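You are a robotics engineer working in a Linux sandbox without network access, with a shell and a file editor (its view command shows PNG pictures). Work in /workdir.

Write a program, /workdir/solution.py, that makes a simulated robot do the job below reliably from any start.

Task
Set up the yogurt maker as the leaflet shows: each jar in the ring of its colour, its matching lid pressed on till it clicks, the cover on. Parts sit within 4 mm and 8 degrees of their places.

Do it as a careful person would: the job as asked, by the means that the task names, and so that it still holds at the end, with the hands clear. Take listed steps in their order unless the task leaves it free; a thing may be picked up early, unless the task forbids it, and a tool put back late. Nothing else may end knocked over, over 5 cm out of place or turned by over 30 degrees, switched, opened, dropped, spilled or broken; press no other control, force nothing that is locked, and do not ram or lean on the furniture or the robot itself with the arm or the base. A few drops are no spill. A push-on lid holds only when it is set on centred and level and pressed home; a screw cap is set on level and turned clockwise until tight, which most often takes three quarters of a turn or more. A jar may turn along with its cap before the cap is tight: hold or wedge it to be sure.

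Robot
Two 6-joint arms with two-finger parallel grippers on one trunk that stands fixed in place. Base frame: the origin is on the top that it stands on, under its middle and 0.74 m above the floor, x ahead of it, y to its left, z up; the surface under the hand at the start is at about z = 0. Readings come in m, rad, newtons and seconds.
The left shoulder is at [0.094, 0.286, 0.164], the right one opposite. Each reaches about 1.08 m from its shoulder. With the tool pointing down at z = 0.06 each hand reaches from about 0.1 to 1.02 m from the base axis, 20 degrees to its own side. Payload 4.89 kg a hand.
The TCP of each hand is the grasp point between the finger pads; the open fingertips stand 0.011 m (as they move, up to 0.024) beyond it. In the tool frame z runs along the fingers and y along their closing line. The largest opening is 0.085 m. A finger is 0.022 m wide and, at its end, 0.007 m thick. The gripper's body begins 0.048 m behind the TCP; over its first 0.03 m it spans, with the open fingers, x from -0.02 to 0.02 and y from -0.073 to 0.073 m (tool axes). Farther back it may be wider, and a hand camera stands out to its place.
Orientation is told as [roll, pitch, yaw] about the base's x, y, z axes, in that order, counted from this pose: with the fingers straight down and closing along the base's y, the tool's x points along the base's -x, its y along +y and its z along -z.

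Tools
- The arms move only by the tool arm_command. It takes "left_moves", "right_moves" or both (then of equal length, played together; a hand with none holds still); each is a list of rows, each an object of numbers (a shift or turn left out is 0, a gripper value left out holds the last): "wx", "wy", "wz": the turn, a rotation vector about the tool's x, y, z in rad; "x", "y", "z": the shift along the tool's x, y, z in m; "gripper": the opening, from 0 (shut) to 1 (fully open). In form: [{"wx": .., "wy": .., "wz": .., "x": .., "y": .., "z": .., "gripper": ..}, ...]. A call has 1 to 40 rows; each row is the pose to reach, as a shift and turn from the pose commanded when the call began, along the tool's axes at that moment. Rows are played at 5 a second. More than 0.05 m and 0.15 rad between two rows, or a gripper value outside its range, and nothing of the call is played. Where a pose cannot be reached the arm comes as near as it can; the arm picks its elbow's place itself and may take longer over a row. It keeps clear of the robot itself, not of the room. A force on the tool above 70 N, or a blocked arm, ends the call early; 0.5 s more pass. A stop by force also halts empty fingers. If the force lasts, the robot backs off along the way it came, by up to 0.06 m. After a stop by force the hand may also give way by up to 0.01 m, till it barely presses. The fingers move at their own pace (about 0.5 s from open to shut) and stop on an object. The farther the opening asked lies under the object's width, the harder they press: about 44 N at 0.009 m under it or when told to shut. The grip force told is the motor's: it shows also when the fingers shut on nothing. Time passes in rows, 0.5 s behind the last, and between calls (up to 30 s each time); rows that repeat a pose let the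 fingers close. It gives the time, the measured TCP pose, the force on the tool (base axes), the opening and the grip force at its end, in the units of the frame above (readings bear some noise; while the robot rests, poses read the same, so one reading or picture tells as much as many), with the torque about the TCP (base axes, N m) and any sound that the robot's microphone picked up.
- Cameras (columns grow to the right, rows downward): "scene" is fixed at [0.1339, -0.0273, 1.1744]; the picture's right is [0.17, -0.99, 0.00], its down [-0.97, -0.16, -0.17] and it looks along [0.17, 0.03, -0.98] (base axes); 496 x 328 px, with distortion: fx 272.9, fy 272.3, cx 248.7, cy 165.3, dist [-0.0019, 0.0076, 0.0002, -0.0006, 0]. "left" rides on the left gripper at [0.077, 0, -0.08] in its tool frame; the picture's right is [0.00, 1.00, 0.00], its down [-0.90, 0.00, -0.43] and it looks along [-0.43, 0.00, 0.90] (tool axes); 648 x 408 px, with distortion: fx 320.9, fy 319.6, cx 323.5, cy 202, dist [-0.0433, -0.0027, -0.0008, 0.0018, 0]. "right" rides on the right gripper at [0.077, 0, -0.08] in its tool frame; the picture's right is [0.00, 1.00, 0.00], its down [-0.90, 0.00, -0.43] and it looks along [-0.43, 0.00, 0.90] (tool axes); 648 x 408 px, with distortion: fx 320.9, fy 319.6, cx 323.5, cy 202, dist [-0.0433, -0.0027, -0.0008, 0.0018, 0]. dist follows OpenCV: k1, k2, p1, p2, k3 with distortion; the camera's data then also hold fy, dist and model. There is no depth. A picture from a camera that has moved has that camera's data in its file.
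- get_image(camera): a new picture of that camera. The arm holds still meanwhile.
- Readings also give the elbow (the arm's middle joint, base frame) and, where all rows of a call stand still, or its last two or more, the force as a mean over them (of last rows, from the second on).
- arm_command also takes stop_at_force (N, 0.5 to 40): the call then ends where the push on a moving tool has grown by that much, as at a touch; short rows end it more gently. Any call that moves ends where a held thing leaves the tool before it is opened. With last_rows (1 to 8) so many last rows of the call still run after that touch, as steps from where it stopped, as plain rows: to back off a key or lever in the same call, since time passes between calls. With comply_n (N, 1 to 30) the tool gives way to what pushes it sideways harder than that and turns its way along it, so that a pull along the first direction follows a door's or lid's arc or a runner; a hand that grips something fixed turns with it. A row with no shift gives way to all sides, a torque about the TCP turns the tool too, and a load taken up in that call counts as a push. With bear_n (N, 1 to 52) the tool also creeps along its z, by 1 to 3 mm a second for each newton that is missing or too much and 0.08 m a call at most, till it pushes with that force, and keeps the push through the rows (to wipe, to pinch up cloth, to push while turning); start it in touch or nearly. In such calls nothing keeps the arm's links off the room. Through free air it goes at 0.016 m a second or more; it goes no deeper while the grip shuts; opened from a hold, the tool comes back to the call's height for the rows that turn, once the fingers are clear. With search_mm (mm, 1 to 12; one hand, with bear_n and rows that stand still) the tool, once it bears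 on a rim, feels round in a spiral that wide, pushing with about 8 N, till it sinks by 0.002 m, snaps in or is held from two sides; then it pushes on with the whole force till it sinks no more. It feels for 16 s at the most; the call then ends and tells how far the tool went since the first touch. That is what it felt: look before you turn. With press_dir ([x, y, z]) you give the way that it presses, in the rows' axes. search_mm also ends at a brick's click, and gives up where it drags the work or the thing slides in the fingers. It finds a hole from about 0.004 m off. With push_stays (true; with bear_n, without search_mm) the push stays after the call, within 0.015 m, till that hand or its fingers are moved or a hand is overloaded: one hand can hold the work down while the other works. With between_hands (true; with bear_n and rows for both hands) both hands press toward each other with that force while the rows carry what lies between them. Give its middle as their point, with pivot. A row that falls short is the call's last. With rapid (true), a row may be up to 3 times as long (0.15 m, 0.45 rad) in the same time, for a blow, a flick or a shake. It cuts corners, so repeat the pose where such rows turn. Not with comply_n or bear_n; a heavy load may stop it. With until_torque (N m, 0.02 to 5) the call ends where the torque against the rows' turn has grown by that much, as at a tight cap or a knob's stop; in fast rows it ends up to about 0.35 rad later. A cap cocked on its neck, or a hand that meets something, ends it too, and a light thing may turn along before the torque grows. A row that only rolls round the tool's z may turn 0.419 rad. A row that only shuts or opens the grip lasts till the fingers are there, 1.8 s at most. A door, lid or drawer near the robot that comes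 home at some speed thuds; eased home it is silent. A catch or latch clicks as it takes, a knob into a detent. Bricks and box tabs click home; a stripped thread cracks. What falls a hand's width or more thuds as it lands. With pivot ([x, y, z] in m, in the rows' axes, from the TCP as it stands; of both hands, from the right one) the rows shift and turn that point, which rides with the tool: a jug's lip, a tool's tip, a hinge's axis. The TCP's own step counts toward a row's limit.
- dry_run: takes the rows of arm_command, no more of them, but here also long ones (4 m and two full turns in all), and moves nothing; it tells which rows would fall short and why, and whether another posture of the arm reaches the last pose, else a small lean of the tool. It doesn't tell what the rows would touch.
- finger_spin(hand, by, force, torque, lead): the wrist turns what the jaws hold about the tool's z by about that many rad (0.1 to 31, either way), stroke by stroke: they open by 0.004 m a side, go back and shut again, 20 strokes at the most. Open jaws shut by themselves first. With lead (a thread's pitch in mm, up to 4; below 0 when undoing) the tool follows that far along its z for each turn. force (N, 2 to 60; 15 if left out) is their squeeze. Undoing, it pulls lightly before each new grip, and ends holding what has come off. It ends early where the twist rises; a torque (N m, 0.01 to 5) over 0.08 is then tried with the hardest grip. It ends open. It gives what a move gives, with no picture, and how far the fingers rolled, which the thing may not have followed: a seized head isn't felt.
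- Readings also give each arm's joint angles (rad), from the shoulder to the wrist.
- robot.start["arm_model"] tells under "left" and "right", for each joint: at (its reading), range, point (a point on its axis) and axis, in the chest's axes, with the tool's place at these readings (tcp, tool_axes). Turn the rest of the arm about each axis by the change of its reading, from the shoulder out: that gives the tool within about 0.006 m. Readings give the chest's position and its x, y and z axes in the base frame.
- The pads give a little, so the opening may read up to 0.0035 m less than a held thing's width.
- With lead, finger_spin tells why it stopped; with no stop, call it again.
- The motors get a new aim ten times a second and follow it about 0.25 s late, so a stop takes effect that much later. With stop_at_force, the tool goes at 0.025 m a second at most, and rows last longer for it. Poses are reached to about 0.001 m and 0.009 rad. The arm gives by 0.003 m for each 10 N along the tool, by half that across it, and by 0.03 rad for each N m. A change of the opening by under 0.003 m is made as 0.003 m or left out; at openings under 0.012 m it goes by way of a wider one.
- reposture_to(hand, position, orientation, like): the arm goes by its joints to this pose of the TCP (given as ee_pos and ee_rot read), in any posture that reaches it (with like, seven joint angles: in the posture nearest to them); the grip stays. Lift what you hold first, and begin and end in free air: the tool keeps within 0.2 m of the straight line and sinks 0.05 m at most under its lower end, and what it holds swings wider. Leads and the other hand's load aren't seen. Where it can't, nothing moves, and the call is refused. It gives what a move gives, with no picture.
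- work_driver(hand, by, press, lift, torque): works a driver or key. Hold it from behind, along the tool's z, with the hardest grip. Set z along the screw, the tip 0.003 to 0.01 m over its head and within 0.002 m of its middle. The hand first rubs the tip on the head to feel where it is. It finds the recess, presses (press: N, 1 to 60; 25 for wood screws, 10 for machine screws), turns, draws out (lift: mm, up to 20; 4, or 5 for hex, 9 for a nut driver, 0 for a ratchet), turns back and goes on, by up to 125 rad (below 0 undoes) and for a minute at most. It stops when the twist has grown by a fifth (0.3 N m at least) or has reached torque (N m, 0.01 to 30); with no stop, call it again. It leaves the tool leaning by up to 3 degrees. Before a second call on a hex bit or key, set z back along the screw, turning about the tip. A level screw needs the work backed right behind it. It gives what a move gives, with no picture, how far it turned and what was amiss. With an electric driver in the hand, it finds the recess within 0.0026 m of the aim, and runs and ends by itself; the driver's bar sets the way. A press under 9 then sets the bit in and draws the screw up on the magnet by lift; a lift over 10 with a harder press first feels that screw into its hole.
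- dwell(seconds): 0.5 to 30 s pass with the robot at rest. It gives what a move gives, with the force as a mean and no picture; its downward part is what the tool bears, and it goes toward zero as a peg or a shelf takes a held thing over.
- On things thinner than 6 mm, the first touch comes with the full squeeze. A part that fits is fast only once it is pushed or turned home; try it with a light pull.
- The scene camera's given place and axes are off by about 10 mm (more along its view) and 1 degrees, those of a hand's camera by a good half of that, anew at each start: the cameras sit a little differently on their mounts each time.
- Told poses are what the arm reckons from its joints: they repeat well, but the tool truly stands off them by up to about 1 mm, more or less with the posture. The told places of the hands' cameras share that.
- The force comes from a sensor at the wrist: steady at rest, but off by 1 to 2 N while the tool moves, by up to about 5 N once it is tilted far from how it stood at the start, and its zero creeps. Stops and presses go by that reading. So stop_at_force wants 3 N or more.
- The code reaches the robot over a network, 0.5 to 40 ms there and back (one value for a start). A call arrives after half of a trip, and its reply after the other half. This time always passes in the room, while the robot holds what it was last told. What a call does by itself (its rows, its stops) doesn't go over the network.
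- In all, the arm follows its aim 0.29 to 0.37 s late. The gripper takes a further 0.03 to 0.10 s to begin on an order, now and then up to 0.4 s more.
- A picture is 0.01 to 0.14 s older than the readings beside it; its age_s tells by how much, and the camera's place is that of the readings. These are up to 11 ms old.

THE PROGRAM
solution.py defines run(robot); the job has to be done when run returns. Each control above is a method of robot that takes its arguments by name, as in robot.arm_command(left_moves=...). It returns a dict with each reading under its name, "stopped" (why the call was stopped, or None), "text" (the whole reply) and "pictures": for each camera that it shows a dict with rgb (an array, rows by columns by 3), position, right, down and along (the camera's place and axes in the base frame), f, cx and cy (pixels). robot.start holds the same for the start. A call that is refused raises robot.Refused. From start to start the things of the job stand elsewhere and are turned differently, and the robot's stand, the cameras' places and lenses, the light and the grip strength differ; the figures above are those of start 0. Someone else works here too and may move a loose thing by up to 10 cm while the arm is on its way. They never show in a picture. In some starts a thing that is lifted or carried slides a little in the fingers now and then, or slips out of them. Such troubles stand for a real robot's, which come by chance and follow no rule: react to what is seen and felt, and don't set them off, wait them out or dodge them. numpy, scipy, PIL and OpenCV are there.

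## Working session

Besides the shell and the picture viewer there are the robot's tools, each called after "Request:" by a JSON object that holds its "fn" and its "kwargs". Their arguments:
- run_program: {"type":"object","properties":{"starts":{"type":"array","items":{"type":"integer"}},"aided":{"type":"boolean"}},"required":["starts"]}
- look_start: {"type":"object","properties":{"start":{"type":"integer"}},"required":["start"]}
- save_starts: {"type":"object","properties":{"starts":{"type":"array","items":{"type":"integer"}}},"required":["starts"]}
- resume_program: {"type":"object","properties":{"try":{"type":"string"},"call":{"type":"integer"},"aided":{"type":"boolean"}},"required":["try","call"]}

Start 0 reads:
time: 0.0
left_ee_pos: [0.6577, 0.4349, 0.2949]
left_ee_rot: [0.0, 0.002, 0.0]
left_force: [0.0, 0.0, 0.0]
left_moment: [0.0, 0.0, 0.0]
left_opening: 0.0853
left_finger_force: 0.1
left_joint angles: [-0.251, 0.22, 0.0, 1.457, 1.677, 1.571, -0.251]
left_elbow: [0.1521, 0.4361, 0.5791]
right_ee_pos: [0.5382, -0.1586, 0.3281]
right_ee_rot: [0.0, 0.0, 0.0]
right_force: [0.0, 0.0, 0.0]
right_moment: [0.0, 0.0, 0.0]
right_opening: 0.0853
right_finger_force: 0.1
right_joint angles: [0.251, 0.086, 0.0, 1.529, 1.614, 1.571, 0.251]
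right_elbow: [0.094, -0.4039, 0.587]
chest position: [-0.0001, 0.0, 0.1639]
chest axes: [[1.0, 0.0, 0.0], [0.0, 1.0, 0.0], [0.0, 0.0, 1.0]]
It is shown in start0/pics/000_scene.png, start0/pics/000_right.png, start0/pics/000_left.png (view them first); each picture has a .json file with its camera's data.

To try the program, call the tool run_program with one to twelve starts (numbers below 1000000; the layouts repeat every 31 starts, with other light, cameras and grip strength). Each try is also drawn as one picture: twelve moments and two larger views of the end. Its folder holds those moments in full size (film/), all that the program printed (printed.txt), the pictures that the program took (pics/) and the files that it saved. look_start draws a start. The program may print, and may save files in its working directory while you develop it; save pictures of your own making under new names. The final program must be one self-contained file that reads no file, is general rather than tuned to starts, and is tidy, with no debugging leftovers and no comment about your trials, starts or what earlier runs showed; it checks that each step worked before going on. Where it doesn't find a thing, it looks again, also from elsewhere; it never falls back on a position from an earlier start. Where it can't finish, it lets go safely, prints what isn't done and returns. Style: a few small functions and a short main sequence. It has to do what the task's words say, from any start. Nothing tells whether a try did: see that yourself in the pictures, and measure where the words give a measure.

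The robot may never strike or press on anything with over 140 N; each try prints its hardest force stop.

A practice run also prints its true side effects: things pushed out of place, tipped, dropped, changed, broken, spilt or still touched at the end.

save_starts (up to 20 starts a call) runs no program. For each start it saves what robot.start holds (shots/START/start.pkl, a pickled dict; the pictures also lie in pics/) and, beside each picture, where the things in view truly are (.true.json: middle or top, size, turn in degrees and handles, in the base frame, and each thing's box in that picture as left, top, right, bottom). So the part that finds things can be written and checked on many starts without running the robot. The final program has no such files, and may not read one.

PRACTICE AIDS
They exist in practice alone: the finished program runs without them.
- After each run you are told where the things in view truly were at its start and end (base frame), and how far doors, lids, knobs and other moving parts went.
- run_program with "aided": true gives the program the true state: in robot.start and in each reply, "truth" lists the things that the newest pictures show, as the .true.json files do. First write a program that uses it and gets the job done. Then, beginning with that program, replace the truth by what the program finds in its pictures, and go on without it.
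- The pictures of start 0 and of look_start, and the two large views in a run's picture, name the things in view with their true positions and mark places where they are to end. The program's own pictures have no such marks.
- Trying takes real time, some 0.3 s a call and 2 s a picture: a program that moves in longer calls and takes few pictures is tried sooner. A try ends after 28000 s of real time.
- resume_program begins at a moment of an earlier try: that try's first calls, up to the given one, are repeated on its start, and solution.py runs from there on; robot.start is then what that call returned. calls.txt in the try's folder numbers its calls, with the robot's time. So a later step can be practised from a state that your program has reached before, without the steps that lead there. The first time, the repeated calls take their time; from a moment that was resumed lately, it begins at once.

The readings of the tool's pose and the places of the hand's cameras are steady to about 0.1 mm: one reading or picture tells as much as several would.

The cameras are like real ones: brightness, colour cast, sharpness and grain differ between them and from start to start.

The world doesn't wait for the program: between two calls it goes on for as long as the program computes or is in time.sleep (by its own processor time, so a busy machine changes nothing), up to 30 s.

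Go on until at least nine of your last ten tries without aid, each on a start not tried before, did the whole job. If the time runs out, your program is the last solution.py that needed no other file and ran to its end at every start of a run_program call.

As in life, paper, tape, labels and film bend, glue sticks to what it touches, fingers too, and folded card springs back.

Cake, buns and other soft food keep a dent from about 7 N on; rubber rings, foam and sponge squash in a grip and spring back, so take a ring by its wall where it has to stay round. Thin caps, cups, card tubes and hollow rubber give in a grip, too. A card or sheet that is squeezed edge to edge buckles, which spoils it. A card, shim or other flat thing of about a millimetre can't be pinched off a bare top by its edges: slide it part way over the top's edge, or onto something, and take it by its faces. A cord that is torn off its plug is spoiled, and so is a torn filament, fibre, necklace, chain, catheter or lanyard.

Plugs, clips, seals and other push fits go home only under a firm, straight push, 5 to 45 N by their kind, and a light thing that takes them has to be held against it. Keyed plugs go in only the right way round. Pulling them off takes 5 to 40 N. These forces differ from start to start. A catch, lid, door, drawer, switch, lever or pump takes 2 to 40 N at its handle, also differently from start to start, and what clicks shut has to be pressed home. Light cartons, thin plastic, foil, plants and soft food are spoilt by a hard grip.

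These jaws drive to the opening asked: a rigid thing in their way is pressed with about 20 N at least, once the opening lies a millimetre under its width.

```bash
cd /workdir; ls -laR . | head -50; cat start0/pics/*.json; nproc; python3 -V; python3 -c "import cv2, scipy, numpy; print(cv2.__version__, scipy.__version__, numpy.__version__)"
```

```text
.:
total 16
drwxr-xr-x  4 agent agent 4096 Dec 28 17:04 .
drwxr-xr-x 22 root  root  4096 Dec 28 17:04 ..
drwxr-xr-x  2 agent agent 4096 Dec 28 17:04 pics
drwxr-xr-x  3 agent agent 4096 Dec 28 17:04 start0

./pics:
total 8
drwxr-xr-x 2 agent agent 4096 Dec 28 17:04 .
drwxr-xr-x 4 agent agent 4096 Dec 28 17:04 ..

./start0:
total 12
drwxr-xr-x 3 agent agent 4096 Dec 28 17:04 .
drwxr-xr-x 4 agent agent 4096 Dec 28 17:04 ..
drwxr-xr-x 2 agent agent 4096 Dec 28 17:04 pics

./start0/pics:
total 920
drwxr-xr-x 2 agent agent   4096 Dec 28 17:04 .
drwxr-xr-x 3 agent agent   4096 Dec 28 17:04 ..
-rw-r--r-- 1 agent agent    276 Jan  1  1970 000_left.json
-rw-r--r-- 1 agent agent 300098 Jan  1  1970 000_left.png
-rw-r--r-- 1 agent agent    271 Jan  1  1970 000_right.json
-rw-r--r-- 1 agent agent 354689 Jan  1  1970 000_right.png
-rw-r--r-- 1 agent agent    277 Jan  1  1970 000_scene.json
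-rw-r--r-- 1 agent agent 261170 Jan  1  1970 000_scene.png
{"position": [0.5809, 0.4345, 0.3747], "right": [-0.0006, 1.0, -0.0011], "down": [0.9029, 0.0011, 0.4299], "along": [0.4299, -0.0008, -0.9029], "f": 320.9, "cx": 323.5, "cy": 202.0, "fy": 319.6, "dist": [-0.0433, -0.0027, -0.0008, 0.0018, 0], "model": "radial", "age_s": 0.02}{"position": [0.4615, -0.158, 0.4077], "right": [-0.0004, 1.0, -0.0014], "down": [0.9028, 0.001, 0.43], "along": [0.43, -0.001, -0.9028], "f": 320.9, "cx": 323.5, "cy": 202.0, "fy": 319.6, "dist": [-0.0433, -0.0027, -0.0008, 0.0018, 0], "model": "radial", "age_s": 0.023}{"position": [0.1339, -0.0273, 1.1744], "right": [0.1667, -0.986, 0.0], "down": [-0.9709, -0.1641, -0.1746], "along": [0.1722, 0.0291, -0.9846], "f": 272.9, "cx": 248.7, "cy": 165.3, "fy": 272.3, "dist": [-0.0019, 0.0076, 0.0002, -0.0006, 0], "model": "radial", "age_s": 0.027}2
Python 3.13.15
4.12.0 1.16.1 2.3.5
```

View /workdir/start0/pics/000_scene.png

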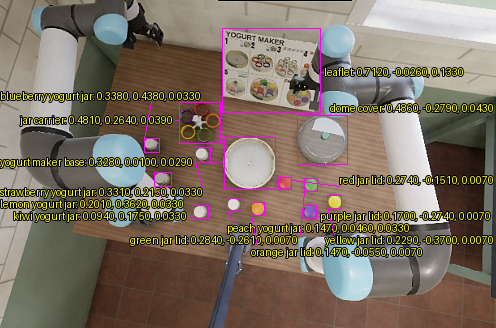

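View /workdir/start0/pics/000_right.png

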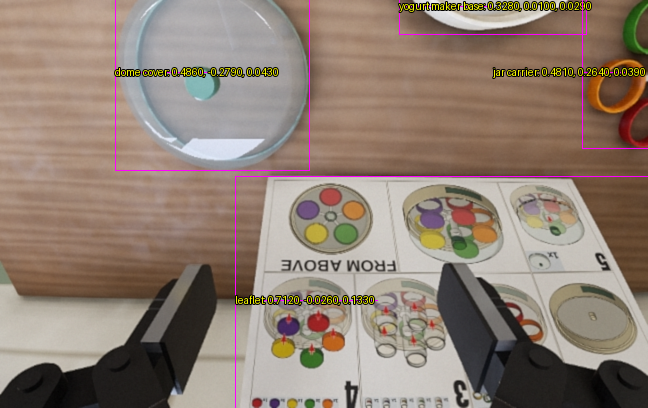

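View /workdir/start0/pics/000_left.png

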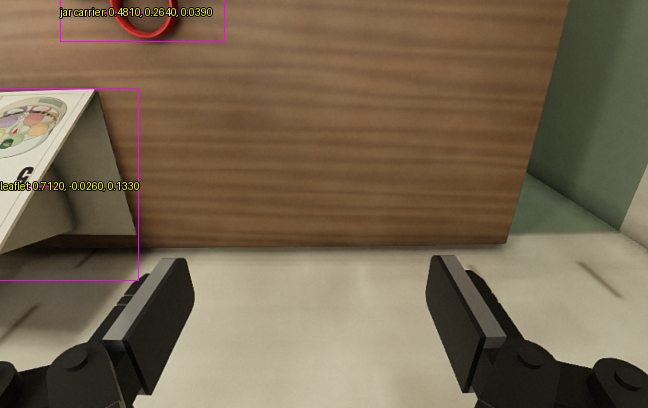

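Request:
{"fn": "save_starts", "kwargs": {"starts": [0,1,2,3,4,5,6,7,8,9,10,11,12,13,14,15,16,17,18,19]}}

```text
shots/0: start.pkl, pics/000_scene.true.json, pics/000_right.true.json, pics/000_left.true.json
shots/1: start.pkl, pics/000_scene.true.json, pics/000_right.true.json, pics/000_left.true.json
shots/2: start.pkl, pics/000_scene.true.json, pics/000_right.true.json, pics/000_left.true.json
shots/3: start.pkl, pics/000_scene.true.json, pics/000_right.true.json, pics/000_left.true.json
shots/4: start.pkl, pics/000_scene.true.json, pics/000_right.true.json, pics/000_left.true.json
shots/5: start.pkl, pics/000_scene.true.json, pics/000_right.true.json, pics/000_left.true.json
shots/6: start.pkl, pics/000_scene.true.json, pics/000_right.true.json, pics/000_left.true.json
shots/7: start.pkl, pics/000_scene.true.json, pics/000_right.true.json, pics/000_left.true.json
shots/8: start.pkl, pics/000_scene.true.json, pics/000_right.true.json, pics/000_left.true.json
shots/9: start.pkl, pics/000_scene.true.json, pics/000_right.true.json, pics/000_left.true.json
shots/10: start.pkl, pics/000_scene.true.json, pics/000_right.true.json, pics/000_left.true.json
shots/11: start.pkl, pics/000_scene.true.json, pics/000_right.true.json, pics/000_left.true.json
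shots/12: start.pkl, pics/000_scene.true.json, pics/000_right.true.json, pics/000_left.true.json
shots/13: start.pkl, pics/000_scene.true.json, pics/000_right.true.json, pics/000_left.true.json
shots/14: start.pkl, pics/000_scene.true.json, pics/000_right.true.json, pics/000_left.true.json
shots/15: start.pkl, pics/000_scene.true.json, pics/000_right.true.json, pics/000_left.true.json
shots/16: start.pkl, pics/000_scene.true.json, pics/000_right.true.json, pics/000_left.true.json
shots/17: start.pkl, pics/000_scene.true.json, pics/000_right.true.json, pics/000_left.true.json
shots/18: start.pkl, pics/000_scene.true.json, pics/000_right.true.json, pics/000_left.true.json
shots/19: start.pkl, pics/000_scene.true.json, pics/000_right.true.json, pics/000_left.true.json
```

Request:
{"fn": "look_start", "kwargs": {"start": 1}}

```text
time: 0.0
left_ee_pos: [0.6199, 0.3214, 0.2796]
left_ee_rot: [0.0, 0.0, 0.0]
left_force: [0.0, 0.0, 0.0]
left_moment: [0.0, 0.0, 0.0]
left_opening: 0.0851
left_finger_force: 0.0
left_joint angles: [-0.065, 0.155, 0.0, 1.576, 1.73, 1.571, -0.063]
left_elbow: [0.126, 0.4171, 0.584]
right_ee_pos: [0.5347, -0.1702, 0.2645]
right_ee_rot: [0.0, 0.0, 0.0]
right_force: [0.0, 0.0, 0.0]
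right_moment: [0.0, 0.0, 0.0]
right_opening: 0.0851
right_finger_force: 0.2
right_joint angles: [0.232, 0.084, 0.0, 1.695, 1.78, 1.571, 0.232]
right_elbow: [0.0929, -0.4052, 0.5879]
chest position: [-0.0, 0.0, 0.1639]
chest axes: [[1.0, 0.0, 0.0], [0.0, 1.0, 0.0], [0.0, 0.0, 1.0]]
pictures: runs/002_start1/pics/000_scene.png, runs/002_start1/pics/000_right.png, runs/002_start1/pics/000_left.png
```

Request:
{"fn": "save_starts", "kwargs": {"starts": [20,21,22,23,24,25,26,27,28,29,30]}}

```text
shots/20: start.pkl, pics/000_scene.true.json, pics/000_right.true.json, pics/000_left.true.json
shots/21: start.pkl, pics/000_scene.true.json, pics/000_right.true.json, pics/000_left.true.json
shots/22: start.pkl, pics/000_scene.true.json, pics/000_right.true.json, pics/000_left.true.json
shots/23: start.pkl, pics/000_scene.true.json, pics/000_right.true.json, pics/000_left.true.json
shots/24: start.pkl, pics/000_scene.true.json, pics/000_right.true.json, pics/000_left.true.json
shots/25: start.pkl, pics/000_scene.true.json, pics/000_right.true.json, pics/000_left.true.json
shots/26: start.pkl, pics/000_scene.true.json, pics/000_right.true.json, pics/000_left.true.json
shots/27: start.pkl, pics/000_scene.true.json, pics/000_right.true.json, pics/000_left.true.json
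shots/28: start.pkl, pics/000_scene.true.json, pics/000_right.true.json, pics/000_left.true.json
shots/29: start.pkl, pics/000_scene.true.json, pics/000_right.true.json, pics/000_left.true.json
shots/30: start.pkl, pics/000_scene.true.json, pics/000_right.true.json, pics/000_left.true.json
```

```bash
cd /workdir; ls -R shots/0; cat shots/0/pics/000_scene.true.json; echo; python3 -c "
import pickle
d=pickle.load(open('shots/0/start.pkl','rb'))
for k,v in d.items():
    if k=='pictures':
        for c,p in v.items(): print(c,{a:(b if a!='rgb' else b.shape) for a,b in p.items()})
    else: print(k,v)
"
```

```text
shots/0:
pics
start.pkl

shots/0/pics:
000_left.json
000_left.png
000_left.true.json
000_right.json
000_right.png
000_right.true.json
000_scene.json
000_scene.png
000_scene.true.json
{"time_s": 0.0, "things": [{"name": "yogurt maker base", "centre": [0.328, 0.01, 0.029], "size": [0.216, 0.216, 0.058], "yaw": -91.0, "tilt": 0, "foot_top_z": [0.0, 0.058], "box": [224, 137, 275, 189]}, {"name": "jar carrier", "centre": [0.481, 0.264, 0.039], "size": [0.182, 0.176, 0.078], "yaw": 89.0, "tilt": 0, "foot_top_z": [0.0, 0.078], "box": [179, 102, 220, 143]}, {"name": "strawberry yogurt jar", "centre": [0.331, 0.215, 0.033], "size": [0.052, 0.052, 0.066], "yaw": -102.0, "tilt": 0, "foot_top_z": [0.0, 0.066], "box": [195, 147, 210, 162]}, {"name": "blueberry yogurt jar", "centre": [0.338, 0.438, 0.033], "size": [0.052, 0.052, 0.066], "yaw": 142.0, "tilt": 0, "foot_top_z": [0.0, 0.066], "box": [144, 138, 159, 152]}, {"name": "lemon yogurt jar", "centre": [0.201, 0.362, 0.033], "size": [0.052, 0.052, 0.066], "yaw": -81.0, "tilt": 0, "foot_top_z": [0.0, 0.066], "box": [154, 172, 171, 186]}, {"name": "kiwi yogurt jar", "centre": [0.094, 0.175, 0.033], "size": [0.052, 0.052, 0.066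], "yaw": -178.0, "tilt": 0, "foot_top_z": [0.0, 0.066], "box": [193, 205, 208, 218]}, {"name": "peach yogurt jar", "centre": [0.147, 0.046, 0.033], "size": [0.052, 0.052, 0.066], "yaw": -122.0, "tilt": 0, "foot_top_z": [0.0, 0.066], "box": [227, 198, 241, 211]}, {"name": "dome cover", "centre": [0.486, -0.279, 0.043], "size": [0.205, 0.205, 0.085], "yaw": -87.0, "tilt": 0, "foot_top_z": [0.0, 0.085], "box": [297, 115, 347, 164]}, {"name": "red jar lid", "centre": [0.274, -0.151, 0.007], "size": [0.054, 0.054, 0.014], "yaw": -154.0, "tilt": 0, "foot_top_z": [0.0, 0.014], "box": [278, 177, 291, 189]}, {"name": "purple jar lid", "centre": [0.17, -0.274, 0.007], "size": [0.054, 0.054, 0.014], "yaw": 87.0, "tilt": 0, "foot_top_z": [0.0, 0.014], "box": [303, 205, 316, 218]}, {"name": "yellow jar lid", "centre": [0.229, -0.37, 0.007], "size": [0.054, 0.054, 0.014], "yaw": 50.0, "tilt": 0, "foot_top_z": [0.0, 0.014], "box": [327, 195, 341, 208]}, {"name": "green jar lid", "centre": [0.284, -0.261, 0.007], "size": [0.054, 0.054, 0.014], "yaw": -4.0, "tilt": 0, "foot_top_z": [0.0, 0.014], "box": [304, 178, 317, 191]}, {"name": "orange jar lid", "centre": [0.147, -0.055, 0.007], "size": [0.054, 0.054, 0.014], "yaw": -113.0, "tilt": 0, "foot_top_z": [0.0, 0.014], "box": [251, 202, 264, 215]}, {"name": "leaflet", "centre": [0.712, -0.026, 0.133], "size": [0.42, 0.193, 0.265], "yaw": -91.0, "tilt": 0, "foot_top_z": [0.0, 0.265], "box": [222, 28, 320, 112]}]}
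stopped None
text time: 0.0
left_ee_pos: [0.6577, 0.4349, 0.2949]
left_ee_rot: [0.0, 0.002, 0.0]
left_force: [0.0, 0.0, 0.0]
left_moment: [0.0, 0.0, 0.0]
left_opening: 0.0853
left_finger_force: 0.1
left_joint angles: [-0.251, 0.22, 0.0, 1.457, 1.677, 1.571, -0.251]
left_elbow: [0.1521, 0.4361, 0.5791]
right_ee_pos: [0.5382, -0.1586, 0.3281]
right_ee_rot: [0.0, 0.0, 0.0]
right_force: [0.0, 0.0, 0.0]
right_moment: [0.0, 0.0, 0.0]
right_opening: 0.0853
right_finger_force: 0.1
right_joint angles: [0.251, 0.086, 0.0, 1.529, 1.614, 1.571, 0.251]
right_elbow: [0.094, -0.4039, 0.587]
chest position: [-0.0001, 0.0, 0.1639]
chest axes: [[1.0, 0.0, 0.0], [0.0, 1.0, 0.0], [0.0, 0.0, 1.0]]
time 0.0
left_ee_pos [0.6577, 0.4349, 0.2949]
left_ee_rot [0.0, 0.002, 0.0]
left_force [0.0, 0.0, 0.0]
left_moment [0.0, 0.0, 0.0]
left_opening 0.0853
left_finger_force 0.1
left_joint angles [-0.251, 0.22, 0.0, 1.457, 1.677, 1.571, -0.251]
left_elbow [0.1521, 0.4361, 0.5791]
right_ee_pos [0.5382, -0.1586, 0.3281]
right_ee_rot [0.0, 0.0, 0.0]
right_force [0.0, 0.0, 0.0]
right_moment [0.0, 0.0, 0.0]
right_opening 0.0853
right_finger_force 0.1
right_joint angles [0.251, 0.086, 0.0, 1.529, 1.614, 1.571, 0.251]
right_elbow [0.094, -0.4039, 0.587]
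chest position [-0.0001, 0.0, 0.1639]
chest axes [[1.0, 0.0, 0.0], [0.0, 1.0, 0.0], [0.0, 0.0, 1.0]]
scene {'position': array([ 0.1339, -0.0273,  1.1744]), 'right': array([ 0.1667, -0.986 ,  0.    ]), 'down': array([-0.9709, -0.1641, -0.1746]), 'along': array([ 0.1722,  0.0291, -0.9846]), 'f': 272.9, 'cx': 248.7, 'cy': 165.3, 'fy': 272.3, 'dist': array([-0.0019,  0.0076,  0.0002, -0.0006,  0.    ]), 'model': 'radial', 'age_s': 0.027, 'rgb': (328, 496, 3)}
right {'position': array([ 0.4615, -0.158 ,  0.4077]), 'right': array([-4.0e-04,  1.0e+00, -1.4e-03]), 'down': array([0.9028, 0.001 , 0.43  ]), 'along': array([ 0.43  , -0.001 , -0.9028]), 'f': 320.9, 'cx': 323.5, 'cy': 202.0, 'fy': 319.6, 'dist': array([-0.0433, -0.0027, -0.0008,  0.0018,  0.    ]), 'model': 'radial', 'age_s': 0.023, 'rgb': (408, 648, 3)}
left {'position': array([0.5809, 0.4345, 0.3747]), 'right': array([-6.0e-04,  1.0e+00, -1.1e-03]), 'down': array([0.9029, 0.0011, 0.4299]), 'along': array([ 4.299e-01, -8.000e-04, -9.029e-01]), 'f': 320.9, 'cx': 323.5, 'cy': 202.0, 'fy': 319.6, 'dist': array([-0.0433, -0.0027, -0.0008,  0.0018,  0.    ]), 'model': 'radial', 'age_s': 0.02, 'rgb': (408, 648, 3)}
arm_model {'left': {'at': [-0.25098, 0.22061, 0.0, 1.457, 1.67674, 1.57115, -0.25098], 'range': [[-2.96706, 2.96706], [-1.65806, 1.95477], [0.0, 0.0], [0.03491, 2.86234], [-1.15192, 4.76475], [-2.96706, 2.96706], [-3.05433, 3.05433]], 'point': [[0.06, 0.42, 0.0], [0.0943, 0.2863, 0.0], [0.0943, 0.2863, 0.0], [0.1518, 0.4363, 0.4147], [0.5294, 0.5331, 0.373], [0.5609, 0.4101, 0.373], [0.6577, 0.4349, 0.2729]], 'axis': [[0.0, 0.0, -1.0], [-0.2483, 0.9687, 0.0], [0.0, 0.0, 0.0], [-0.2483, 0.9687, 0.0], [0.2483, -0.9687, 0.0], [0.9687, 0.2483, -0.0009], [0.0009, -0.0001, 1.0]], 'slides': [False, False, False, False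, False, False, False], 'tcp': [0.6576, 0.4349, 0.1308], 'tool_axes': [[-1.0, 0.0, 0.0009], [0.0, 1.0, 0.0001], [-0.0009, 0.0001, -1.0]]}, 'right': {'at': [0.25185, 0.08639, 0.0, 1.52838, 1.6146, 1.5708, 0.25185], 'range': [[-2.96706, 2.96706], [-1.65806, 1.95477], [0.0, 0.0], [0.03491, 2.86234], [-1.15192, 4.76475], [-2.96706, 2.96706], [-3.05433, 3.05433]], 'point': [[0.06, -0.42, 0.0], [0.0256, -0.2864, 0.0], [0.0256, -0.2864, 0.0], [0.0937, -0.4041, 0.4235], [0.473, -0.3065, 0.4062], [0.4414, -0.1835, 0.4062], [0.5382, -0.1586, 0.3062]], 'axis': [[0.0, 0.0, 1.0], [-0.2492, 0.9685, 0.0], [0.0, 0.0, 0.0], [-0.2492, 0.9685, 0.0], [0.2492, -0.9685, 0.0], [-0.9685, -0.2492, 0.0002], [-0.0002, 0.0, -1.0]], 'slides': [False, False, False, False, False, False, False], 'tcp': [0.5382, -0.1586, 0.1642], 'tool_axes': [[-1.0, 0.0001, 0.0002], [0.0001, 1.0, 0.0], [-0.0002, 0.0, -1.0]]}}
```

```bash
cd /workdir; mkdir -p dev; cat > dev/mont.py <<'E'
import pickle,sys,cv2,numpy as np,json
def load(s): return pickle.load(open(f'shots/{s}/start.pkl','rb'))
for k in range(4):
    ims=[]
    for s in range(k*9,min(31,k*9+9)):
        im=load(s)['pictures']['scene']['rgb'].copy()
        im=np.ascontiguousarray(im)
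        cv2.putText(im,str(s),(5,20),0,0.7,(255,255,0),2)
        ims.append(im)
    while len(ims)<9: ims.append(np.zeros_like(ims[0]))
    h=max(i.shape[0] for i in ims);w=max(i.shape[1] for i in ims)
    ims=[cv2.copyMakeBorder(i,0,h-i.shape[0],0,w-i.shape[1],0) for i in ims]
    M=np.vstack([np.hstack(ims[r*3:r*3+3]) for r in range(3)])
    cv2.imwrite(f'dev/scene{k}.png',M[...,::-1])
for s in range(31):
    d=load(s)
    t=json.load(open(f'shots/{s}/pics/000_scene.true.json'))['things']
    print(s,d['pictures']['scene']['rgb'].shape,d['pictures']['left']['rgb'].shape,d['pictures']['scene']['position'],d['pictures']['scene']['f'],d['pictures']['left']['f'],d['left_ee_pos'],d['right_ee_pos'],d['chest position'])
    print('   ',' | '.join(f"{x['name'].replace(' yogurt jar','J').replace(' jar lid','L').replace('yogurt maker ','')} {x['centre'][0]:.2f},{x['centre'][1]:.2f}" for x in t))
    print('   ',[(x['name'][:4],x['size'],x['yaw']) for x in t if 'jar lid' not in x['name'] and 'yogurt jar' not in x['name']], {tuple(x['size']) for x in t if 'jar lid' in x['name'] or 'yogurt jar' in x['name']})
E
python3 dev/mont.py
```

```text
0 (328, 496, 3) (408, 648, 3) [ 0.1339 -0.0273  1.1744] 272.9 320.9 [0.6577, 0.4349, 0.2949] [0.5382, -0.1586, 0.3281] [-0.0001, 0.0, 0.1639]
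    base 0.33,0.01 | jar carrier 0.48,0.26 | strawberryJ 0.33,0.21 | blueberryJ 0.34,0.44 | lemonJ 0.20,0.36 | kiwiJ 0.09,0.17 | peachJ 0.15,0.05 | dome cover 0.49,-0.28 | redL 0.27,-0.15 | purpleL 0.17,-0.27 | yellowL 0.23,-0.37 | greenL 0.28,-0.26 | orangeL 0.15,-0.06 | leaflet 0.71,-0.03
    [('yogu', [0.216, 0.216, 0.058], -91.0), ('jar ', [0.182, 0.176, 0.078], 89.0), ('dome', [0.205, 0.205, 0.085], -87.0), ('leaf', [0.42, 0.193, 0.265], -91.0)] {(0.052, 0.052, 0.066), (0.054, 0.054, 0.014)}
1 (328, 496, 3) (408, 648, 3) [ 0.1227 -0.1116  1.1669] 246.1 320.9 [0.6199, 0.3214, 0.2796] [0.5347, -0.1702, 0.2645] [-0.0, 0.0, 0.1639]
    base 0.33,0.02 | jar carrier 0.53,0.36 | strawberryJ 0.10,0.06 | blueberryJ 0.32,0.32 | lemonJ 0.20,0.40 | kiwiJ 0.27,0.22 | peachJ 0.52,0.10 | dome cover 0.42,-0.28 | redL 0.05,-0.15 | purpleL 0.10,-0.27 | yellowL 0.25,-0.18 | greenL 0.40,-0.47 | orangeL 0.52,-0.01 | leaflet 0.71,-0.02
    [('yogu', [0.216, 0.216, 0.058], -91.0), ('jar ', [0.182, 0.176, 0.078], 27.0), ('dome', [0.205, 0.205, 0.085], -99.0), ('leaf', [0.42, 0.193, 0.265], -92.0)] {(0.052, 0.052, 0.066), (0.054, 0.054, 0.014)}
2 (328, 496, 3) (408, 648, 3) [ 0.0865 -0.2212  1.0995] 295.1 320.9 [0.6555, 0.3826, 0.314] [0.5223, -0.2049, 0.3006] [-0.0001, 0.0001, 0.1641]
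    base 0.41,-0.01 | jar carrier 0.45,0.24 | strawberryJ 0.18,0.03 | blueberryJ 0.46,0.46 | lemonJ 0.28,0.39 | kiwiJ 0.22,0.27 | peachJ 0.20,0.16 | dome cover 0.47,-0.27 | redL 0.18,-0.08 | purpleL 0.17,-0.33 | yellowL 0.21,-0.26 | greenL 0.08,-0.16 | orangeL 0.25,-0.17 | leaflet 0.72,-0.01
    [('yogu', [0.216, 0.216, 0.058], 88.0), ('jar ', [0.182, 0.176, 0.078], 1.0), ('dome', [0.205, 0.205, 0.085], -84.0), ('leaf', [0.42, 0.193, 0.265], -91.0)] {(0.052, 0.052, 0.066), (0.054, 0.054, 0.014)}
3 (328, 496, 3) (408, 648, 3) [0.0539 0.4011 1.1691] 295.1 320.9 [0.4499, 0.4249, 0.3184] [0.5604, -0.0316, 0.3457] [-0.0002, 0.0001, 0.1641]
    base 0.28,0.00 | jar carrier 0.38,0.29 | strawberryJ 0.51,-0.01 | blueberryJ 0.30,0.50 | lemonJ 0.21,0.24 | peachJ 0.18,0.33 | dome cover 0.40,-0.31 | redL 0.43,-0.02 | purpleL 0.05,-0.11 | yellowL 0.12,0.03 | greenL 0.20,-0.37 | orangeL 0.18,-0.26 | leaflet 0.66,0.02
    [('yogu', [0.216, 0.216, 0.058], -90.0), ('jar ', [0.182, 0.176, 0.078], -78.0), ('dome', [0.205, 0.205, 0.085], -129.0), ('leaf', [0.42, 0.193, 0.265], -90.0)] {(0.052, 0.052, 0.066), (0.054, 0.054, 0.014)}
4 (328, 496, 3) (408, 648, 3) [-0.0136 -0.0893  1.2268] 361.5 320.9 [0.5152, 0.2223, 0.3239] [0.5074, -0.2415, 0.2791] [0.0001, -0.0001, 0.1641]
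    base 0.34,-0.07 | jar carrier 0.42,0.40 | strawberryJ 0.28,0.22 | blueberryJ 0.25,0.40 | lemonJ 0.51,0.07 | kiwiJ 0.18,0.21 | peachJ 0.51,0.17 | dome cover 0.55,-0.33 | redL 0.24,-0.42 | purpleL 0.10,-0.01 | yellowL 0.31,-0.27 | greenL 0.14,-0.21 | orangeL 0.34,-0.37 | leaflet 0.71,0.07
    [('yogu', [0.216, 0.216, 0.058], -94.0), ('jar ', [0.182, 0.176, 0.078], -13.0), ('dome', [0.205, 0.205, 0.085], 20.0), ('leaf', [0.42, 0.193, 0.265], -92.0)] {(0.052, 0.052, 0.066), (0.054, 0.054, 0.014)}
5 (328, 496, 3) (408, 648, 3) [ 0.152  -0.2096  1.1005] 297.2 320.9 [0.6234, 0.3594, 0.3395] [0.5404, -0.1513, 0.3357] [-0.0, 0.0001, 0.1641]
    base 0.33,0.00 | jar carrier 0.43,0.23 | blueberryJ 0.20,0.39 | lemonJ 0.27,0.27 | kiwiJ 0.21,0.18 | peachJ 0.53,0.01 | dome cover 0.49,-0.25 | redL 0.32,-0.20 | purpleL 0.15,-0.08 | yellowL 0.11,-0.26 | greenL 0.23,-0.28 | orangeL 0.56,-0.09 | leaflet 0.71,-0.04
    [('yogu', [0.216, 0.216, 0.058], -90.0), ('jar ', [0.182, 0.176, 0.078], -94.0), ('dome', [0.205, 0.205, 0.085], -90.0), ('leaf', [0.42, 0.193, 0.265], -91.0)] {(0.052, 0.052, 0.066), (0.054, 0.054, 0.014)}
6 (328, 496, 3) (408, 648, 3) [0.1624 0.1553 1.1388] 297.7 320.9 [0.5745, 0.1965, 0.2792] [0.5056, -0.3414, 0.3017] [0.0001, 0.0, 0.164]
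    base 0.35,-0.06 | jar carrier 0.47,0.20 | strawberryJ 0.29,0.12 | blueberryJ 0.49,0.37 | lemonJ 0.15,0.30 | kiwiJ 0.14,-0.11 | peachJ 0.11,0.11 | dome cover 0.48,-0.32 | redL 0.31,-0.26 | purpleL 0.15,-0.28 | yellowL 0.09,-0.01 | greenL 0.28,-0.55 | orangeL 0.25,-0.37 | leaflet 0.71,-0.05
    [('yogu', [0.216, 0.216, 0.058], -88.0), ('jar ', [0.182, 0.176, 0.078], -70.0), ('dome', [0.205, 0.205, 0.085], -91.0), ('leaf', [0.42, 0.193, 0.265], -91.0)] {(0.052, 0.052, 0.066), (0.054, 0.054, 0.014)}
7 (328, 496, 3) (408, 648, 3) [ 0.0139 -0.0502  1.0835] 354.6 320.9 [0.5456, 0.1305, 0.2656] [0.6034, -0.3657, 0.2824] [0.0, 0.0, 0.1641]
    base 0.40,0.07 | jar carrier 0.46,0.33 | strawberryJ 0.20,0.02 | blueberryJ 0.24,0.35 | lemonJ 0.23,0.19 | kiwiJ 0.09,0.10 | peachJ 0.23,-0.08 | dome cover 0.44,-0.19 | redL 0.33,-0.35 | purpleL 0.24,-0.23 | yellowL 0.10,-0.04 | greenL 0.11,-0.25 | orangeL 0.48,-0.35 | leaflet 0.71,-0.06
    [('yogu', [0.216, 0.216, 0.058], -95.0), ('jar ', [0.182, 0.176, 0.078], 154.0), ('dome', [0.205, 0.205, 0.085], -92.0), ('leaf', [0.42, 0.193, 0.265], -89.0)] {(0.052, 0.052, 0.066), (0.054, 0.054, 0.014)}
8 (328, 496, 3) (408, 648, 3) [0.1011 0.1475 1.1844] 317.1 320.9 [0.3925, 0.5502, 0.3142] [0.5614, 0.0042, 0.3095] [-0.0, -0.0001, 0.1641]
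    base 0.34,0.20 | jar carrier 0.45,0.56 | strawberryJ 0.29,0.38 | blueberryJ 0.24,0.65 | lemonJ 0.42,0.37 | kiwiJ 0.28,0.48 | dome cover 0.48,-0.04 | redL 0.51,0.26 | purpleL 0.30,-0.17 | yellowL 0.29,-0.02 | greenL 0.47,-0.21 | orangeL 0.14,0.04 | leaflet 0.72,0.20
    [('yogu', [0.216, 0.216, 0.058], -94.0), ('jar ', [0.182, 0.176, 0.078], 1.0), ('dome', [0.205, 0.205, 0.085], -89.0), ('leaf', [0.42, 0.193, 0.265], -91.0)] {(0.052, 0.052, 0.066), (0.054, 0.054, 0.014)}
9 (328, 496, 3) (408, 648, 3) [ 0.1037 -0.0579  1.1459] 239.2 320.9 [0.5978, 0.1994, 0.3363] [0.5666, -0.4133, 0.2958] [-0.0001, 0.0001, 0.164]
    base 0.31,0.00 | jar carrier 0.41,0.26 | strawberryJ 0.24,0.20 | blueberryJ 0.38,0.42 | lemonJ 0.22,0.43 | kiwiJ 0.07,0.22 | peachJ 0.23,-0.20 | dome cover 0.44,-0.25 | redL 0.17,-0.29 | purpleL 0.13,-0.08 | yellowL 0.27,-0.29 | greenL 0.27,-0.42 | orangeL 0.39,-0.45 | leaflet 0.66,0.04
    [('yogu', [0.216, 0.216, 0.058], 89.0), ('jar ', [0.182, 0.176, 0.078], -69.0), ('dome', [0.205, 0.205, 0.085], -90.0), ('leaf', [0.42, 0.193, 0.265], -89.0)] {(0.052, 0.052, 0.066), (0.054, 0.054, 0.014)}
10 (328, 496, 3) (408, 648, 3) [ 0.1476 -0.086   1.1712] 415.7 320.9 [0.5473, 0.1227, 0.3061] [0.5843, -0.3229, 0.2716] [0.0001, 0.0, 0.1641]
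    base 0.32,-0.10 | jar carrier 0.46,0.15 | strawberryJ 0.33,0.36 | blueberryJ 0.31,0.19 | lemonJ 0.29,0.09 | kiwiJ 0.07,0.20 | peachJ 0.11,0.03 | dome cover 0.47,-0.34 | redL 0.31,-0.34 | purpleL 0.48,-0.16 | yellowL 0.21,-0.40 | greenL 0.28,-0.60 | orangeL 0.11,-0.08 | leaflet 0.71,-0.12
    [('yogu', [0.216, 0.216, 0.058], -90.0), ('jar ', [0.182, 0.176, 0.078], -88.0), ('dome', [0.205, 0.205, 0.085], -86.0), ('leaf', [0.42, 0.193, 0.265], -90.0)] {(0.052, 0.052, 0.066), (0.054, 0.054, 0.014)}
11 (328, 496, 3) (408, 648, 3) [0.1082 0.0888 1.1865] 304.8 320.9 [0.5453, 0.1295, 0.3574] [0.6394, -0.38, 0.3184] [0.0001, -0.0001, 0.164]
    base 0.41,-0.09 | jar carrier 0.47,0.31 | strawberryJ 0.15,-0.04 | blueberryJ 0.31,0.29 | lemonJ 0.45,0.12 | kiwiJ 0.32,0.10 | peachJ 0.20,0.10 | dome cover 0.55,-0.40 | redL 0.07,-0.13 | purpleL 0.19,-0.39 | yellowL 0.22,-0.22 | greenL 0.33,-0.31 | orangeL 0.19,-0.12 | leaflet 0.70,-0.04
    [('yogu', [0.216, 0.216, 0.058], 160.0), ('jar ', [0.182, 0.176, 0.078], 97.0), ('dome', [0.205, 0.205, 0.085], -89.0), ('leaf', [0.42, 0.193, 0.265], -94.0)] {(0.052, 0.052, 0.066), (0.054, 0.054, 0.014)}
12 (328, 496, 3) (408, 648, 3) [-0.0305 -0.0043  1.0854] 378.4 320.9 [0.5252, 0.5465, 0.3143] [0.4745, 0.0011, 0.33] [0.0, 0.0002, 0.1641]
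    base 0.32,0.09 | jar carrier 0.51,0.32 | strawberryJ 0.22,0.39 | blueberryJ 0.45,0.53 | lemonJ 0.34,0.29 | kiwiJ 0.10,0.27 | peachJ 0.24,0.28 | dome cover 0.42,-0.15 | redL 0.16,-0.19 | purpleL 0.10,0.01 | yellowL 0.08,0.14 | greenL 0.15,-0.08 | orangeL 0.56,0.07 | leaflet 0.72,0.08
    [('yogu', [0.216, 0.216, 0.058], -93.0), ('jar ', [0.182, 0.176, 0.078], 176.0), ('dome', [0.205, 0.205, 0.085], -93.0), ('leaf', [0.42, 0.193, 0.265], -89.0)] {(0.052, 0.052, 0.066), (0.054, 0.054, 0.014)}
13 (328, 496, 3) (408, 648, 3) [0.0018 0.0323 1.2405] 295.7 320.9 [0.6078, 0.2984, 0.2524] [0.653, -0.2818, 0.2722] [0.0001, -0.0001, 0.1639]
    base 0.43,0.01 | jar carrier 0.45,0.43 | strawberryJ 0.33,0.27 | blueberryJ 0.20,0.27 | lemonJ 0.15,0.08 | peachJ 0.06,0.09 | dome cover 0.45,-0.43 | redL 0.32,-0.17 | purpleL 0.16,-0.27 | yellowL 0.24,0.01 | greenL 0.23,-0.17 | orangeL 0.13,-0.06 | leaflet 0.71,0.00
    [('yogu', [0.216, 0.216, 0.058], -103.0), ('jar ', [0.182, 0.176, 0.078], -167.0), ('dome', [0.205, 0.205, 0.085], -5.0), ('leaf', [0.42, 0.193, 0.265], -89.0)] {(0.052, 0.052, 0.066), (0.054, 0.054, 0.014)}
14 (328, 496, 3) (408, 648, 3) [ 0.0274 -0.0441  1.1048] 308.9 320.9 [0.5259, 0.1951, 0.2637] [0.5627, -0.3154, 0.2826] [0.0, 0.0001, 0.1639]
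    base 0.33,0.00 | jar carrier 0.49,0.26 | strawberryJ 0.29,0.39 | blueberryJ 0.08,0.21 | lemonJ 0.30,0.22 | kiwiJ 0.17,0.19 | peachJ 0.15,0.08 | dome cover 0.47,-0.24 | redL 0.51,0.06 | purpleL 0.30,-0.28 | yellowL 0.51,-0.05 | greenL 0.37,-0.41 | orangeL 0.17,-0.06 | leaflet 0.72,-0.07
    [('yogu', [0.216, 0.216, 0.058], -90.0), ('jar ', [0.182, 0.176, 0.078], 69.0), ('dome', [0.205, 0.205, 0.085], -85.0), ('leaf', [0.42, 0.193, 0.265], -89.0)] {(0.052, 0.052, 0.066), (0.054, 0.054, 0.014)}
15 (328, 496, 3) (408, 648, 3) [0.1553 0.0857 1.1474] 300.2 320.9 [0.5557, 0.0744, 0.3428] [0.5489, -0.5103, 0.2757] [-0.0001, -0.0, 0.1642]
    base 0.33,-0.10 | jar carrier 0.46,0.14 | strawberryJ 0.32,0.37 | blueberryJ 0.38,0.29 | lemonJ 0.22,0.07 | kiwiJ 0.28,0.24 | peachJ 0.17,-0.04 | dome cover 0.48,-0.34 | redL 0.22,-0.46 | purpleL 0.31,-0.32 | yellowL 0.07,-0.12 | greenL 0.39,-0.55 | orangeL 0.16,-0.25 | leaflet 0.72,-0.12
    [('yogu', [0.216, 0.216, 0.058], -91.0), ('jar ', [0.182, 0.176, 0.078], -83.0), ('dome', [0.205, 0.205, 0.085], -89.0), ('leaf', [0.42, 0.193, 0.265], -92.0)] {(0.052, 0.052, 0.066), (0.054, 0.054, 0.014)}
16 (328, 496, 3) (408, 648, 3) [-0.098   0.0078  0.8249] 211.4 320.9 [0.6044, 0.3273, 0.2633] [0.5265, -0.1929, 0.3445] [0.0002, -0.0001, 0.1641]
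    base 0.36,0.04 | jar carrier 0.36,0.30 | strawberryJ 0.18,0.04 | kiwiJ 0.12,0.16 | dome cover 0.39,-0.20 | redL 0.17,-0.31 | purpleL 0.30,-0.36 | yellowL 0.12,-0.07 | greenL 0.21,-0.17 | orangeL 0.02,-0.27 | leaflet 0.61,0.07
    [('yogu', [0.216, 0.216, 0.058], 172.0), ('jar ', [0.182, 0.176, 0.078], -69.0), ('dome', [0.205, 0.205, 0.085], -90.0), ('leaf', [0.42, 0.193, 0.265], -93.0)] {(0.052, 0.052, 0.066), (0.054, 0.054, 0.014)}
17 (328, 496, 3) (408, 648, 3) [-0.0096  0.1647  1.1939] 437.6 320.9 [0.465, 0.4066, 0.3376] [0.4747, -0.0004, 0.264] [-0.0, -0.0002, 0.164]
    base 0.33,0.03 | jar carrier 0.48,0.29 | strawberryJ 0.26,0.45 | blueberryJ 0.43,0.50 | lemonJ 0.27,0.35 | kiwiJ 0.07,0.20 | peachJ 0.20,0.21 | dome cover 0.50,-0.34 | redL 0.35,-0.13 | purpleL 0.20,-0.15 | yellowL 0.14,0.12 | greenL 0.26,-0.24 | orangeL 0.16,-0.04 | leaflet 0.70,0.06
    [('yogu', [0.216, 0.216, 0.058], -92.0), ('jar ', [0.182, 0.176, 0.078], -91.0), ('dome', [0.205, 0.205, 0.085], 132.0), ('leaf', [0.42, 0.193, 0.265], -90.0)] {(0.052, 0.052, 0.066), (0.054, 0.054, 0.014)}
18 (328, 496, 3) (408, 648, 3) [0.0211 0.0891 1.1117] 262.4 320.9 [0.5146, 0.4088, 0.3386] [0.6533, -0.2817, 0.272] [-0.0, -0.0001, 0.1639]
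    base 0.29,0.01 | jar carrier 0.52,0.31 | strawberryJ 0.31,0.26 | blueberryJ 0.30,0.35 | lemonJ 0.15,0.24 | peachJ 0.32,0.18 | dome cover 0.49,-0.23 | redL 0.33,-0.25 | purpleL 0.09,-0.18 | yellowL 0.12,0.08 | greenL 0.18,-0.35 | orangeL 0.13,-0.05 | leaflet 0.72,-0.07
    [('yogu', [0.216, 0.216, 0.058], -91.0), ('jar ', [0.182, 0.176, 0.078], -137.0), ('dome', [0.205, 0.205, 0.085], -93.0), ('leaf', [0.42, 0.193, 0.265], -91.0)] {(0.052, 0.052, 0.066), (0.054, 0.054, 0.014)}
19 (328, 496, 3) (408, 648, 3) [ 0.1098 -0.1781  1.1282] 319.0 320.9 [0.6391, 0.2183, 0.2674] [0.5297, -0.1849, 0.3562] [-0.0001, -0.0002, 0.1638]
    base 0.28,-0.05 | jar carrier 0.44,0.19 | strawberryJ 0.49,-0.02 | blueberryJ 0.24,0.44 | lemonJ 0.27,0.17 | kiwiJ 0.04,0.18 | peachJ 0.14,0.29 | dome cover 0.45,-0.33 | redL 0.29,-0.46 | purpleL 0.28,-0.35 | yellowL 0.15,-0.23 | greenL 0.43,-0.17 | orangeL 0.29,-0.25 | leaflet 0.67,-0.04
    [('yogu', [0.216, 0.216, 0.058], -90.0), ('jar ', [0.182, 0.176, 0.078], 4.0), ('dome', [0.205, 0.205, 0.085], -89.0), ('leaf', [0.42, 0.193, 0.265], -90.0)] {(0.052, 0.052, 0.066), (0.054, 0.054, 0.014)}
20 (328, 496, 3) (408, 648, 3) [-1.2847 -2.2257  1.0694] 437.6 320.9 [0.5743, 0.3754, 0.354] [0.5563, -0.0704, 0.3137] [-0.0001, -0.0001, 0.1641]
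    jar carrier 0.40,0.31 | strawberryJ 0.07,0.28 | blueberryJ 0.23,0.39 | lemonJ 0.23,0.21 | kiwiJ 0.10,-0.04 | dome cover 0.47,-0.24 | purpleL 0.04,-0.29 | yellowL 0.09,-0.18 | greenL 0.23,-0.30 | orangeL 0.44,-0.06 | leaflet 0.66,0.10
    [('jar ', [0.182, 0.176, 0.078], 161.0), ('dome', [0.205, 0.205, 0.085], -91.0), ('leaf', [0.42, 0.193, 0.265], -90.0)] {(0.052, 0.052, 0.066), (0.054, 0.054, 0.014)}
21 (328, 496, 3) (408, 648, 3) [0.1321 0.1055 1.1038] 270.1 320.9 [0.5578, 0.0616, 0.2703] [0.6348, -0.4384, 0.3418] [-0.0, 0.0001, 0.1641]
    base 0.34,-0.09 | jar carrier 0.49,0.20 | strawberryJ 0.30,0.12 | blueberryJ 0.28,0.29 | lemonJ 0.22,0.09 | kiwiJ 0.15,0.18 | peachJ 0.15,0.10 | dome cover 0.45,-0.36 | redL 0.17,-0.12 | purpleL 0.21,-0.37 | yellowL 0.27,-0.52 | greenL 0.12,-0.24 | orangeL 0.25,-0.28 | leaflet 0.68,-0.21
    [('yogu', [0.216, 0.216, 0.058], -85.0), ('jar ', [0.182, 0.176, 0.078], 71.0), ('dome', [0.205, 0.205, 0.085], -2.0), ('leaf', [0.42, 0.193, 0.265], -92.0)] {(0.052, 0.052, 0.066), (0.054, 0.054, 0.014)}
22 (328, 496, 3) (408, 648, 3) [ 0.1185 -0.1106  1.1918] 285.0 320.9 [0.5608, -0.0186, 0.3017] [0.5052, -0.5681, 0.2514] [-0.0003, 0.0002, 0.1641]
    base 0.31,-0.09 | jar carrier 0.42,0.30 | strawberryJ 0.32,0.09 | blueberryJ 0.26,0.30 | lemonJ 0.40,0.14 | kiwiJ 0.09,0.11 | peachJ 0.10,-0.14 | dome cover 0.47,-0.41 | redL 0.51,0.01 | yellowL 0.49,-0.08 | greenL 0.24,-0.51 | orangeL 0.30,-0.30 | leaflet 0.71,-0.03
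    [('yogu', [0.216, 0.216, 0.058], -78.0), ('jar ', [0.182, 0.176, 0.078], 89.0), ('dome', [0.205, 0.205, 0.085], -99.0), ('leaf', [0.42, 0.193, 0.265], -90.0)] {(0.052, 0.052, 0.066), (0.054, 0.054, 0.014)}
23 (328, 496, 3) (408, 648, 3) [0.1217 0.0495 1.1681] 275.8 320.9 [0.4161, 0.5766, 0.3608] [0.5596, -0.2496, 0.269] [0.0002, -0.0001, 0.1641]
    base 0.35,0.07 | jar carrier 0.49,0.35 | strawberryJ 0.43,0.53 | blueberryJ 0.29,0.40 | kiwiJ 0.21,0.42 | peachJ 0.20,-0.14 | dome cover 0.49,-0.20 | redL 0.13,-0.25 | purpleL 0.33,-0.17 | yellowL 0.09,0.07 | greenL 0.30,-0.26 | orangeL 0.22,-0.42 | leaflet 0.72,0.03
    [('yogu', [0.216, 0.216, 0.058], 7.0), ('jar ', [0.182, 0.176, 0.078], -74.0), ('dome', [0.205, 0.205, 0.085], -90.0), ('leaf', [0.42, 0.193, 0.265], -91.0)] {(0.052, 0.052, 0.066), (0.054, 0.054, 0.014)}
24 (328, 496, 3) (408, 648, 3) [ 0.0673 -0.157   1.111 ] 399.9 320.9 [0.5573, 0.0606, 0.317] [0.4707, -0.4411, 0.3369] [0.0002, -0.0001, 0.164]
    base 0.33,-0.10 | jar carrier 0.44,0.26 | strawberryJ 0.35,0.06 | blueberryJ 0.17,0.24 | lemonJ 0.26,0.14 | kiwiJ 0.09,0.14 | peachJ 0.25,0.07 | dome cover 0.50,-0.34 | redL 0.56,-0.07 | purpleL 0.19,-0.37 | yellowL 0.14,0.02 | greenL 0.29,-0.47 | orangeL 0.33,-0.37 | leaflet 0.72,-0.12
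    [('yogu', [0.216, 0.216, 0.058], -90.0), ('jar ', [0.182, 0.176, 0.078], 24.0), ('dome', [0.205, 0.205, 0.085], -91.0), ('leaf', [0.42, 0.193, 0.265], -90.0)] {(0.052, 0.052, 0.066), (0.054, 0.054, 0.014)}
25 (328, 496, 3) (408, 648, 3) [-0.0896 -0.0136  0.8322] 193.3 320.9 [0.4748, -0.0112, 0.2642] [0.609, -0.473, 0.3487] [0.0002, -0.0001, 0.164]
    base 0.33,-0.10 | jar carrier 0.46,0.13 | strawberryJ 0.17,0.31 | blueberryJ 0.28,0.08 | lemonJ 0.15,0.07 | kiwiJ 0.26,0.20 | peachJ 0.15,-0.02 | dome cover 0.46,-0.37 | redL 0.49,-0.14 | purpleL 0.14,-0.26 | yellowL 0.23,-0.28 | orangeL 0.16,-0.11 | leaflet 0.72,-0.01
    [('yogu', [0.216, 0.216, 0.058], -90.0), ('jar ', [0.182, 0.176, 0.078], -86.0), ('dome', [0.205, 0.205, 0.085], -81.0), ('leaf', [0.42, 0.193, 0.265], -91.0)] {(0.052, 0.052, 0.066), (0.054, 0.054, 0.014)}
26 (328, 496, 3) (408, 648, 3) [ 0.     -0.8746  0.56  ] 423.3 320.9 [0.694, 0.3652, 0.2576] [0.5752, -0.2519, 0.3249] [0.0001, -0.0001, 0.164]
    base 0.30,-0.01 | jar carrier 0.48,0.27 | strawberryJ 0.31,0.17 | lemonJ 0.27,0.33 | peachJ 0.18,0.15 | dome cover 0.48,-0.27 | redL 0.39,-0.43 | purpleL 0.19,-0.17 | greenL 0.21,-0.35 | orangeL 0.28,-0.34 | leaflet 0.70,-0.04
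    [('yogu', [0.216, 0.216, 0.058], -89.0), ('jar ', [0.182, 0.176, 0.078], -107.0), ('dome', [0.205, 0.205, 0.085], -91.0), ('leaf', [0.42, 0.193, 0.265], -90.0)] {(0.052, 0.052, 0.066), (0.054, 0.054, 0.014)}
27 (328, 496, 3) (408, 648, 3) [-0.0381 -0.1123  1.1193] 326.9 320.9 [0.593, 0.2119, 0.2601] [0.5124, -0.2293, 0.2766] [-0.0001, -0.0, 0.1642]
    base 0.33,-0.05 | jar carrier 0.45,0.20 | strawberryJ 0.28,0.14 | blueberryJ 0.16,0.32 | lemonJ 0.19,0.23 | kiwiJ 0.25,0.36 | peachJ 0.13,-0.04 | dome cover 0.48,-0.34 | redL 0.12,-0.21 | purpleL 0.28,-0.30 | yellowL 0.15,-0.13 | greenL 0.28,-0.43 | orangeL 0.53,0.02 | leaflet 0.71,-0.04
    [('yogu', [0.216, 0.216, 0.058], -90.0), ('jar ', [0.182, 0.176, 0.078], -71.0), ('dome', [0.205, 0.205, 0.085], -92.0), ('leaf', [0.42, 0.193, 0.265], -87.0)] {(0.052, 0.052, 0.066), (0.054, 0.054, 0.014)}
28 (328, 496, 3) (408, 648, 3) [0.0376 0.1768 1.1219] 413.4 320.9 [0.5313, 0.1804, 0.2944] [0.5232, -0.2024, 0.3283] [0.0, -0.0001, 0.164]
    base 0.33,0.02 | jar carrier 0.51,0.41 | strawberryJ 0.54,0.05 | blueberryJ 0.34,0.18 | lemonJ 0.36,0.32 | kiwiJ 0.20,0.21 | peachJ 0.32,0.45 | dome cover 0.48,-0.27 | redL 0.33,-0.21 | purpleL 0.21,-0.38 | yellowL 0.14,-0.10 | greenL 0.09,-0.28 | orangeL 0.30,-0.35 | leaflet 0.70,0.02
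    [('yogu', [0.216, 0.216, 0.058], -175.0), ('jar ', [0.182, 0.176, 0.078], 94.0), ('dome', [0.205, 0.205, 0.085], -91.0), ('leaf', [0.42, 0.193, 0.265], -90.0)] {(0.052, 0.052, 0.066), (0.054, 0.054, 0.014)}
29 (328, 496, 3) (408, 648, 3) [0.0583 0.2057 1.1925] 334.9 320.9 [0.5489, 0.1147, 0.2874] [0.6261, -0.3491, 0.3156] [0.0002, -0.0001, 0.1639]
    base 0.34,-0.12 | jar carrier 0.46,0.15 | strawberryJ 0.11,0.03 | blueberryJ 0.46,0.34 | lemonJ 0.29,0.23 | kiwiJ 0.35,0.36 | peachJ 0.21,0.16 | dome cover 0.48,-0.40 | redL 0.52,-0.06 | purpleL 0.01,-0.26 | yellowL 0.11,-0.17 | greenL 0.21,-0.48 | orangeL 0.29,-0.31 | leaflet 0.71,-0.14
    [('yogu', [0.216, 0.216, 0.058], -87.0), ('jar ', [0.182, 0.176, 0.078], -71.0), ('dome', [0.205, 0.205, 0.085], -85.0), ('leaf', [0.42, 0.193, 0.265], -88.0)] {(0.052, 0.052, 0.066), (0.054, 0.054, 0.014)}
30 (328, 496, 3) (408, 648, 3) [ 0.1363 -0.2209  1.0947] 316.1 320.9 [0.6718, 0.3086, 0.2711] [0.5295, -0.1851, 0.2819] [-0.0, 0.0, 0.164]
    base 0.43,0.03 | jar carrier 0.39,0.44 | strawberryJ 0.02,0.14 | blueberryJ 0.18,0.32 | lemonJ 0.51,0.23 | kiwiJ 0.31,0.28 | peachJ 0.14,0.10 | dome cover 0.48,-0.21 | redL 0.25,-0.12 | purpleL 0.26,-0.22 | yellowL 0.14,-0.28 | greenL 0.26,0.06 | orangeL 0.08,-0.10 | leaflet 0.71,0.04
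    [('yogu', [0.216, 0.216, 0.058], 4.0), ('jar ', [0.182, 0.176, 0.078], 17.0), ('dome', [0.205, 0.205, 0.085], -89.0), ('leaf', [0.42, 0.193, 0.265], -88.0)] {(0.052, 0.052, 0.066), (0.054, 0.054, 0.014)}
```

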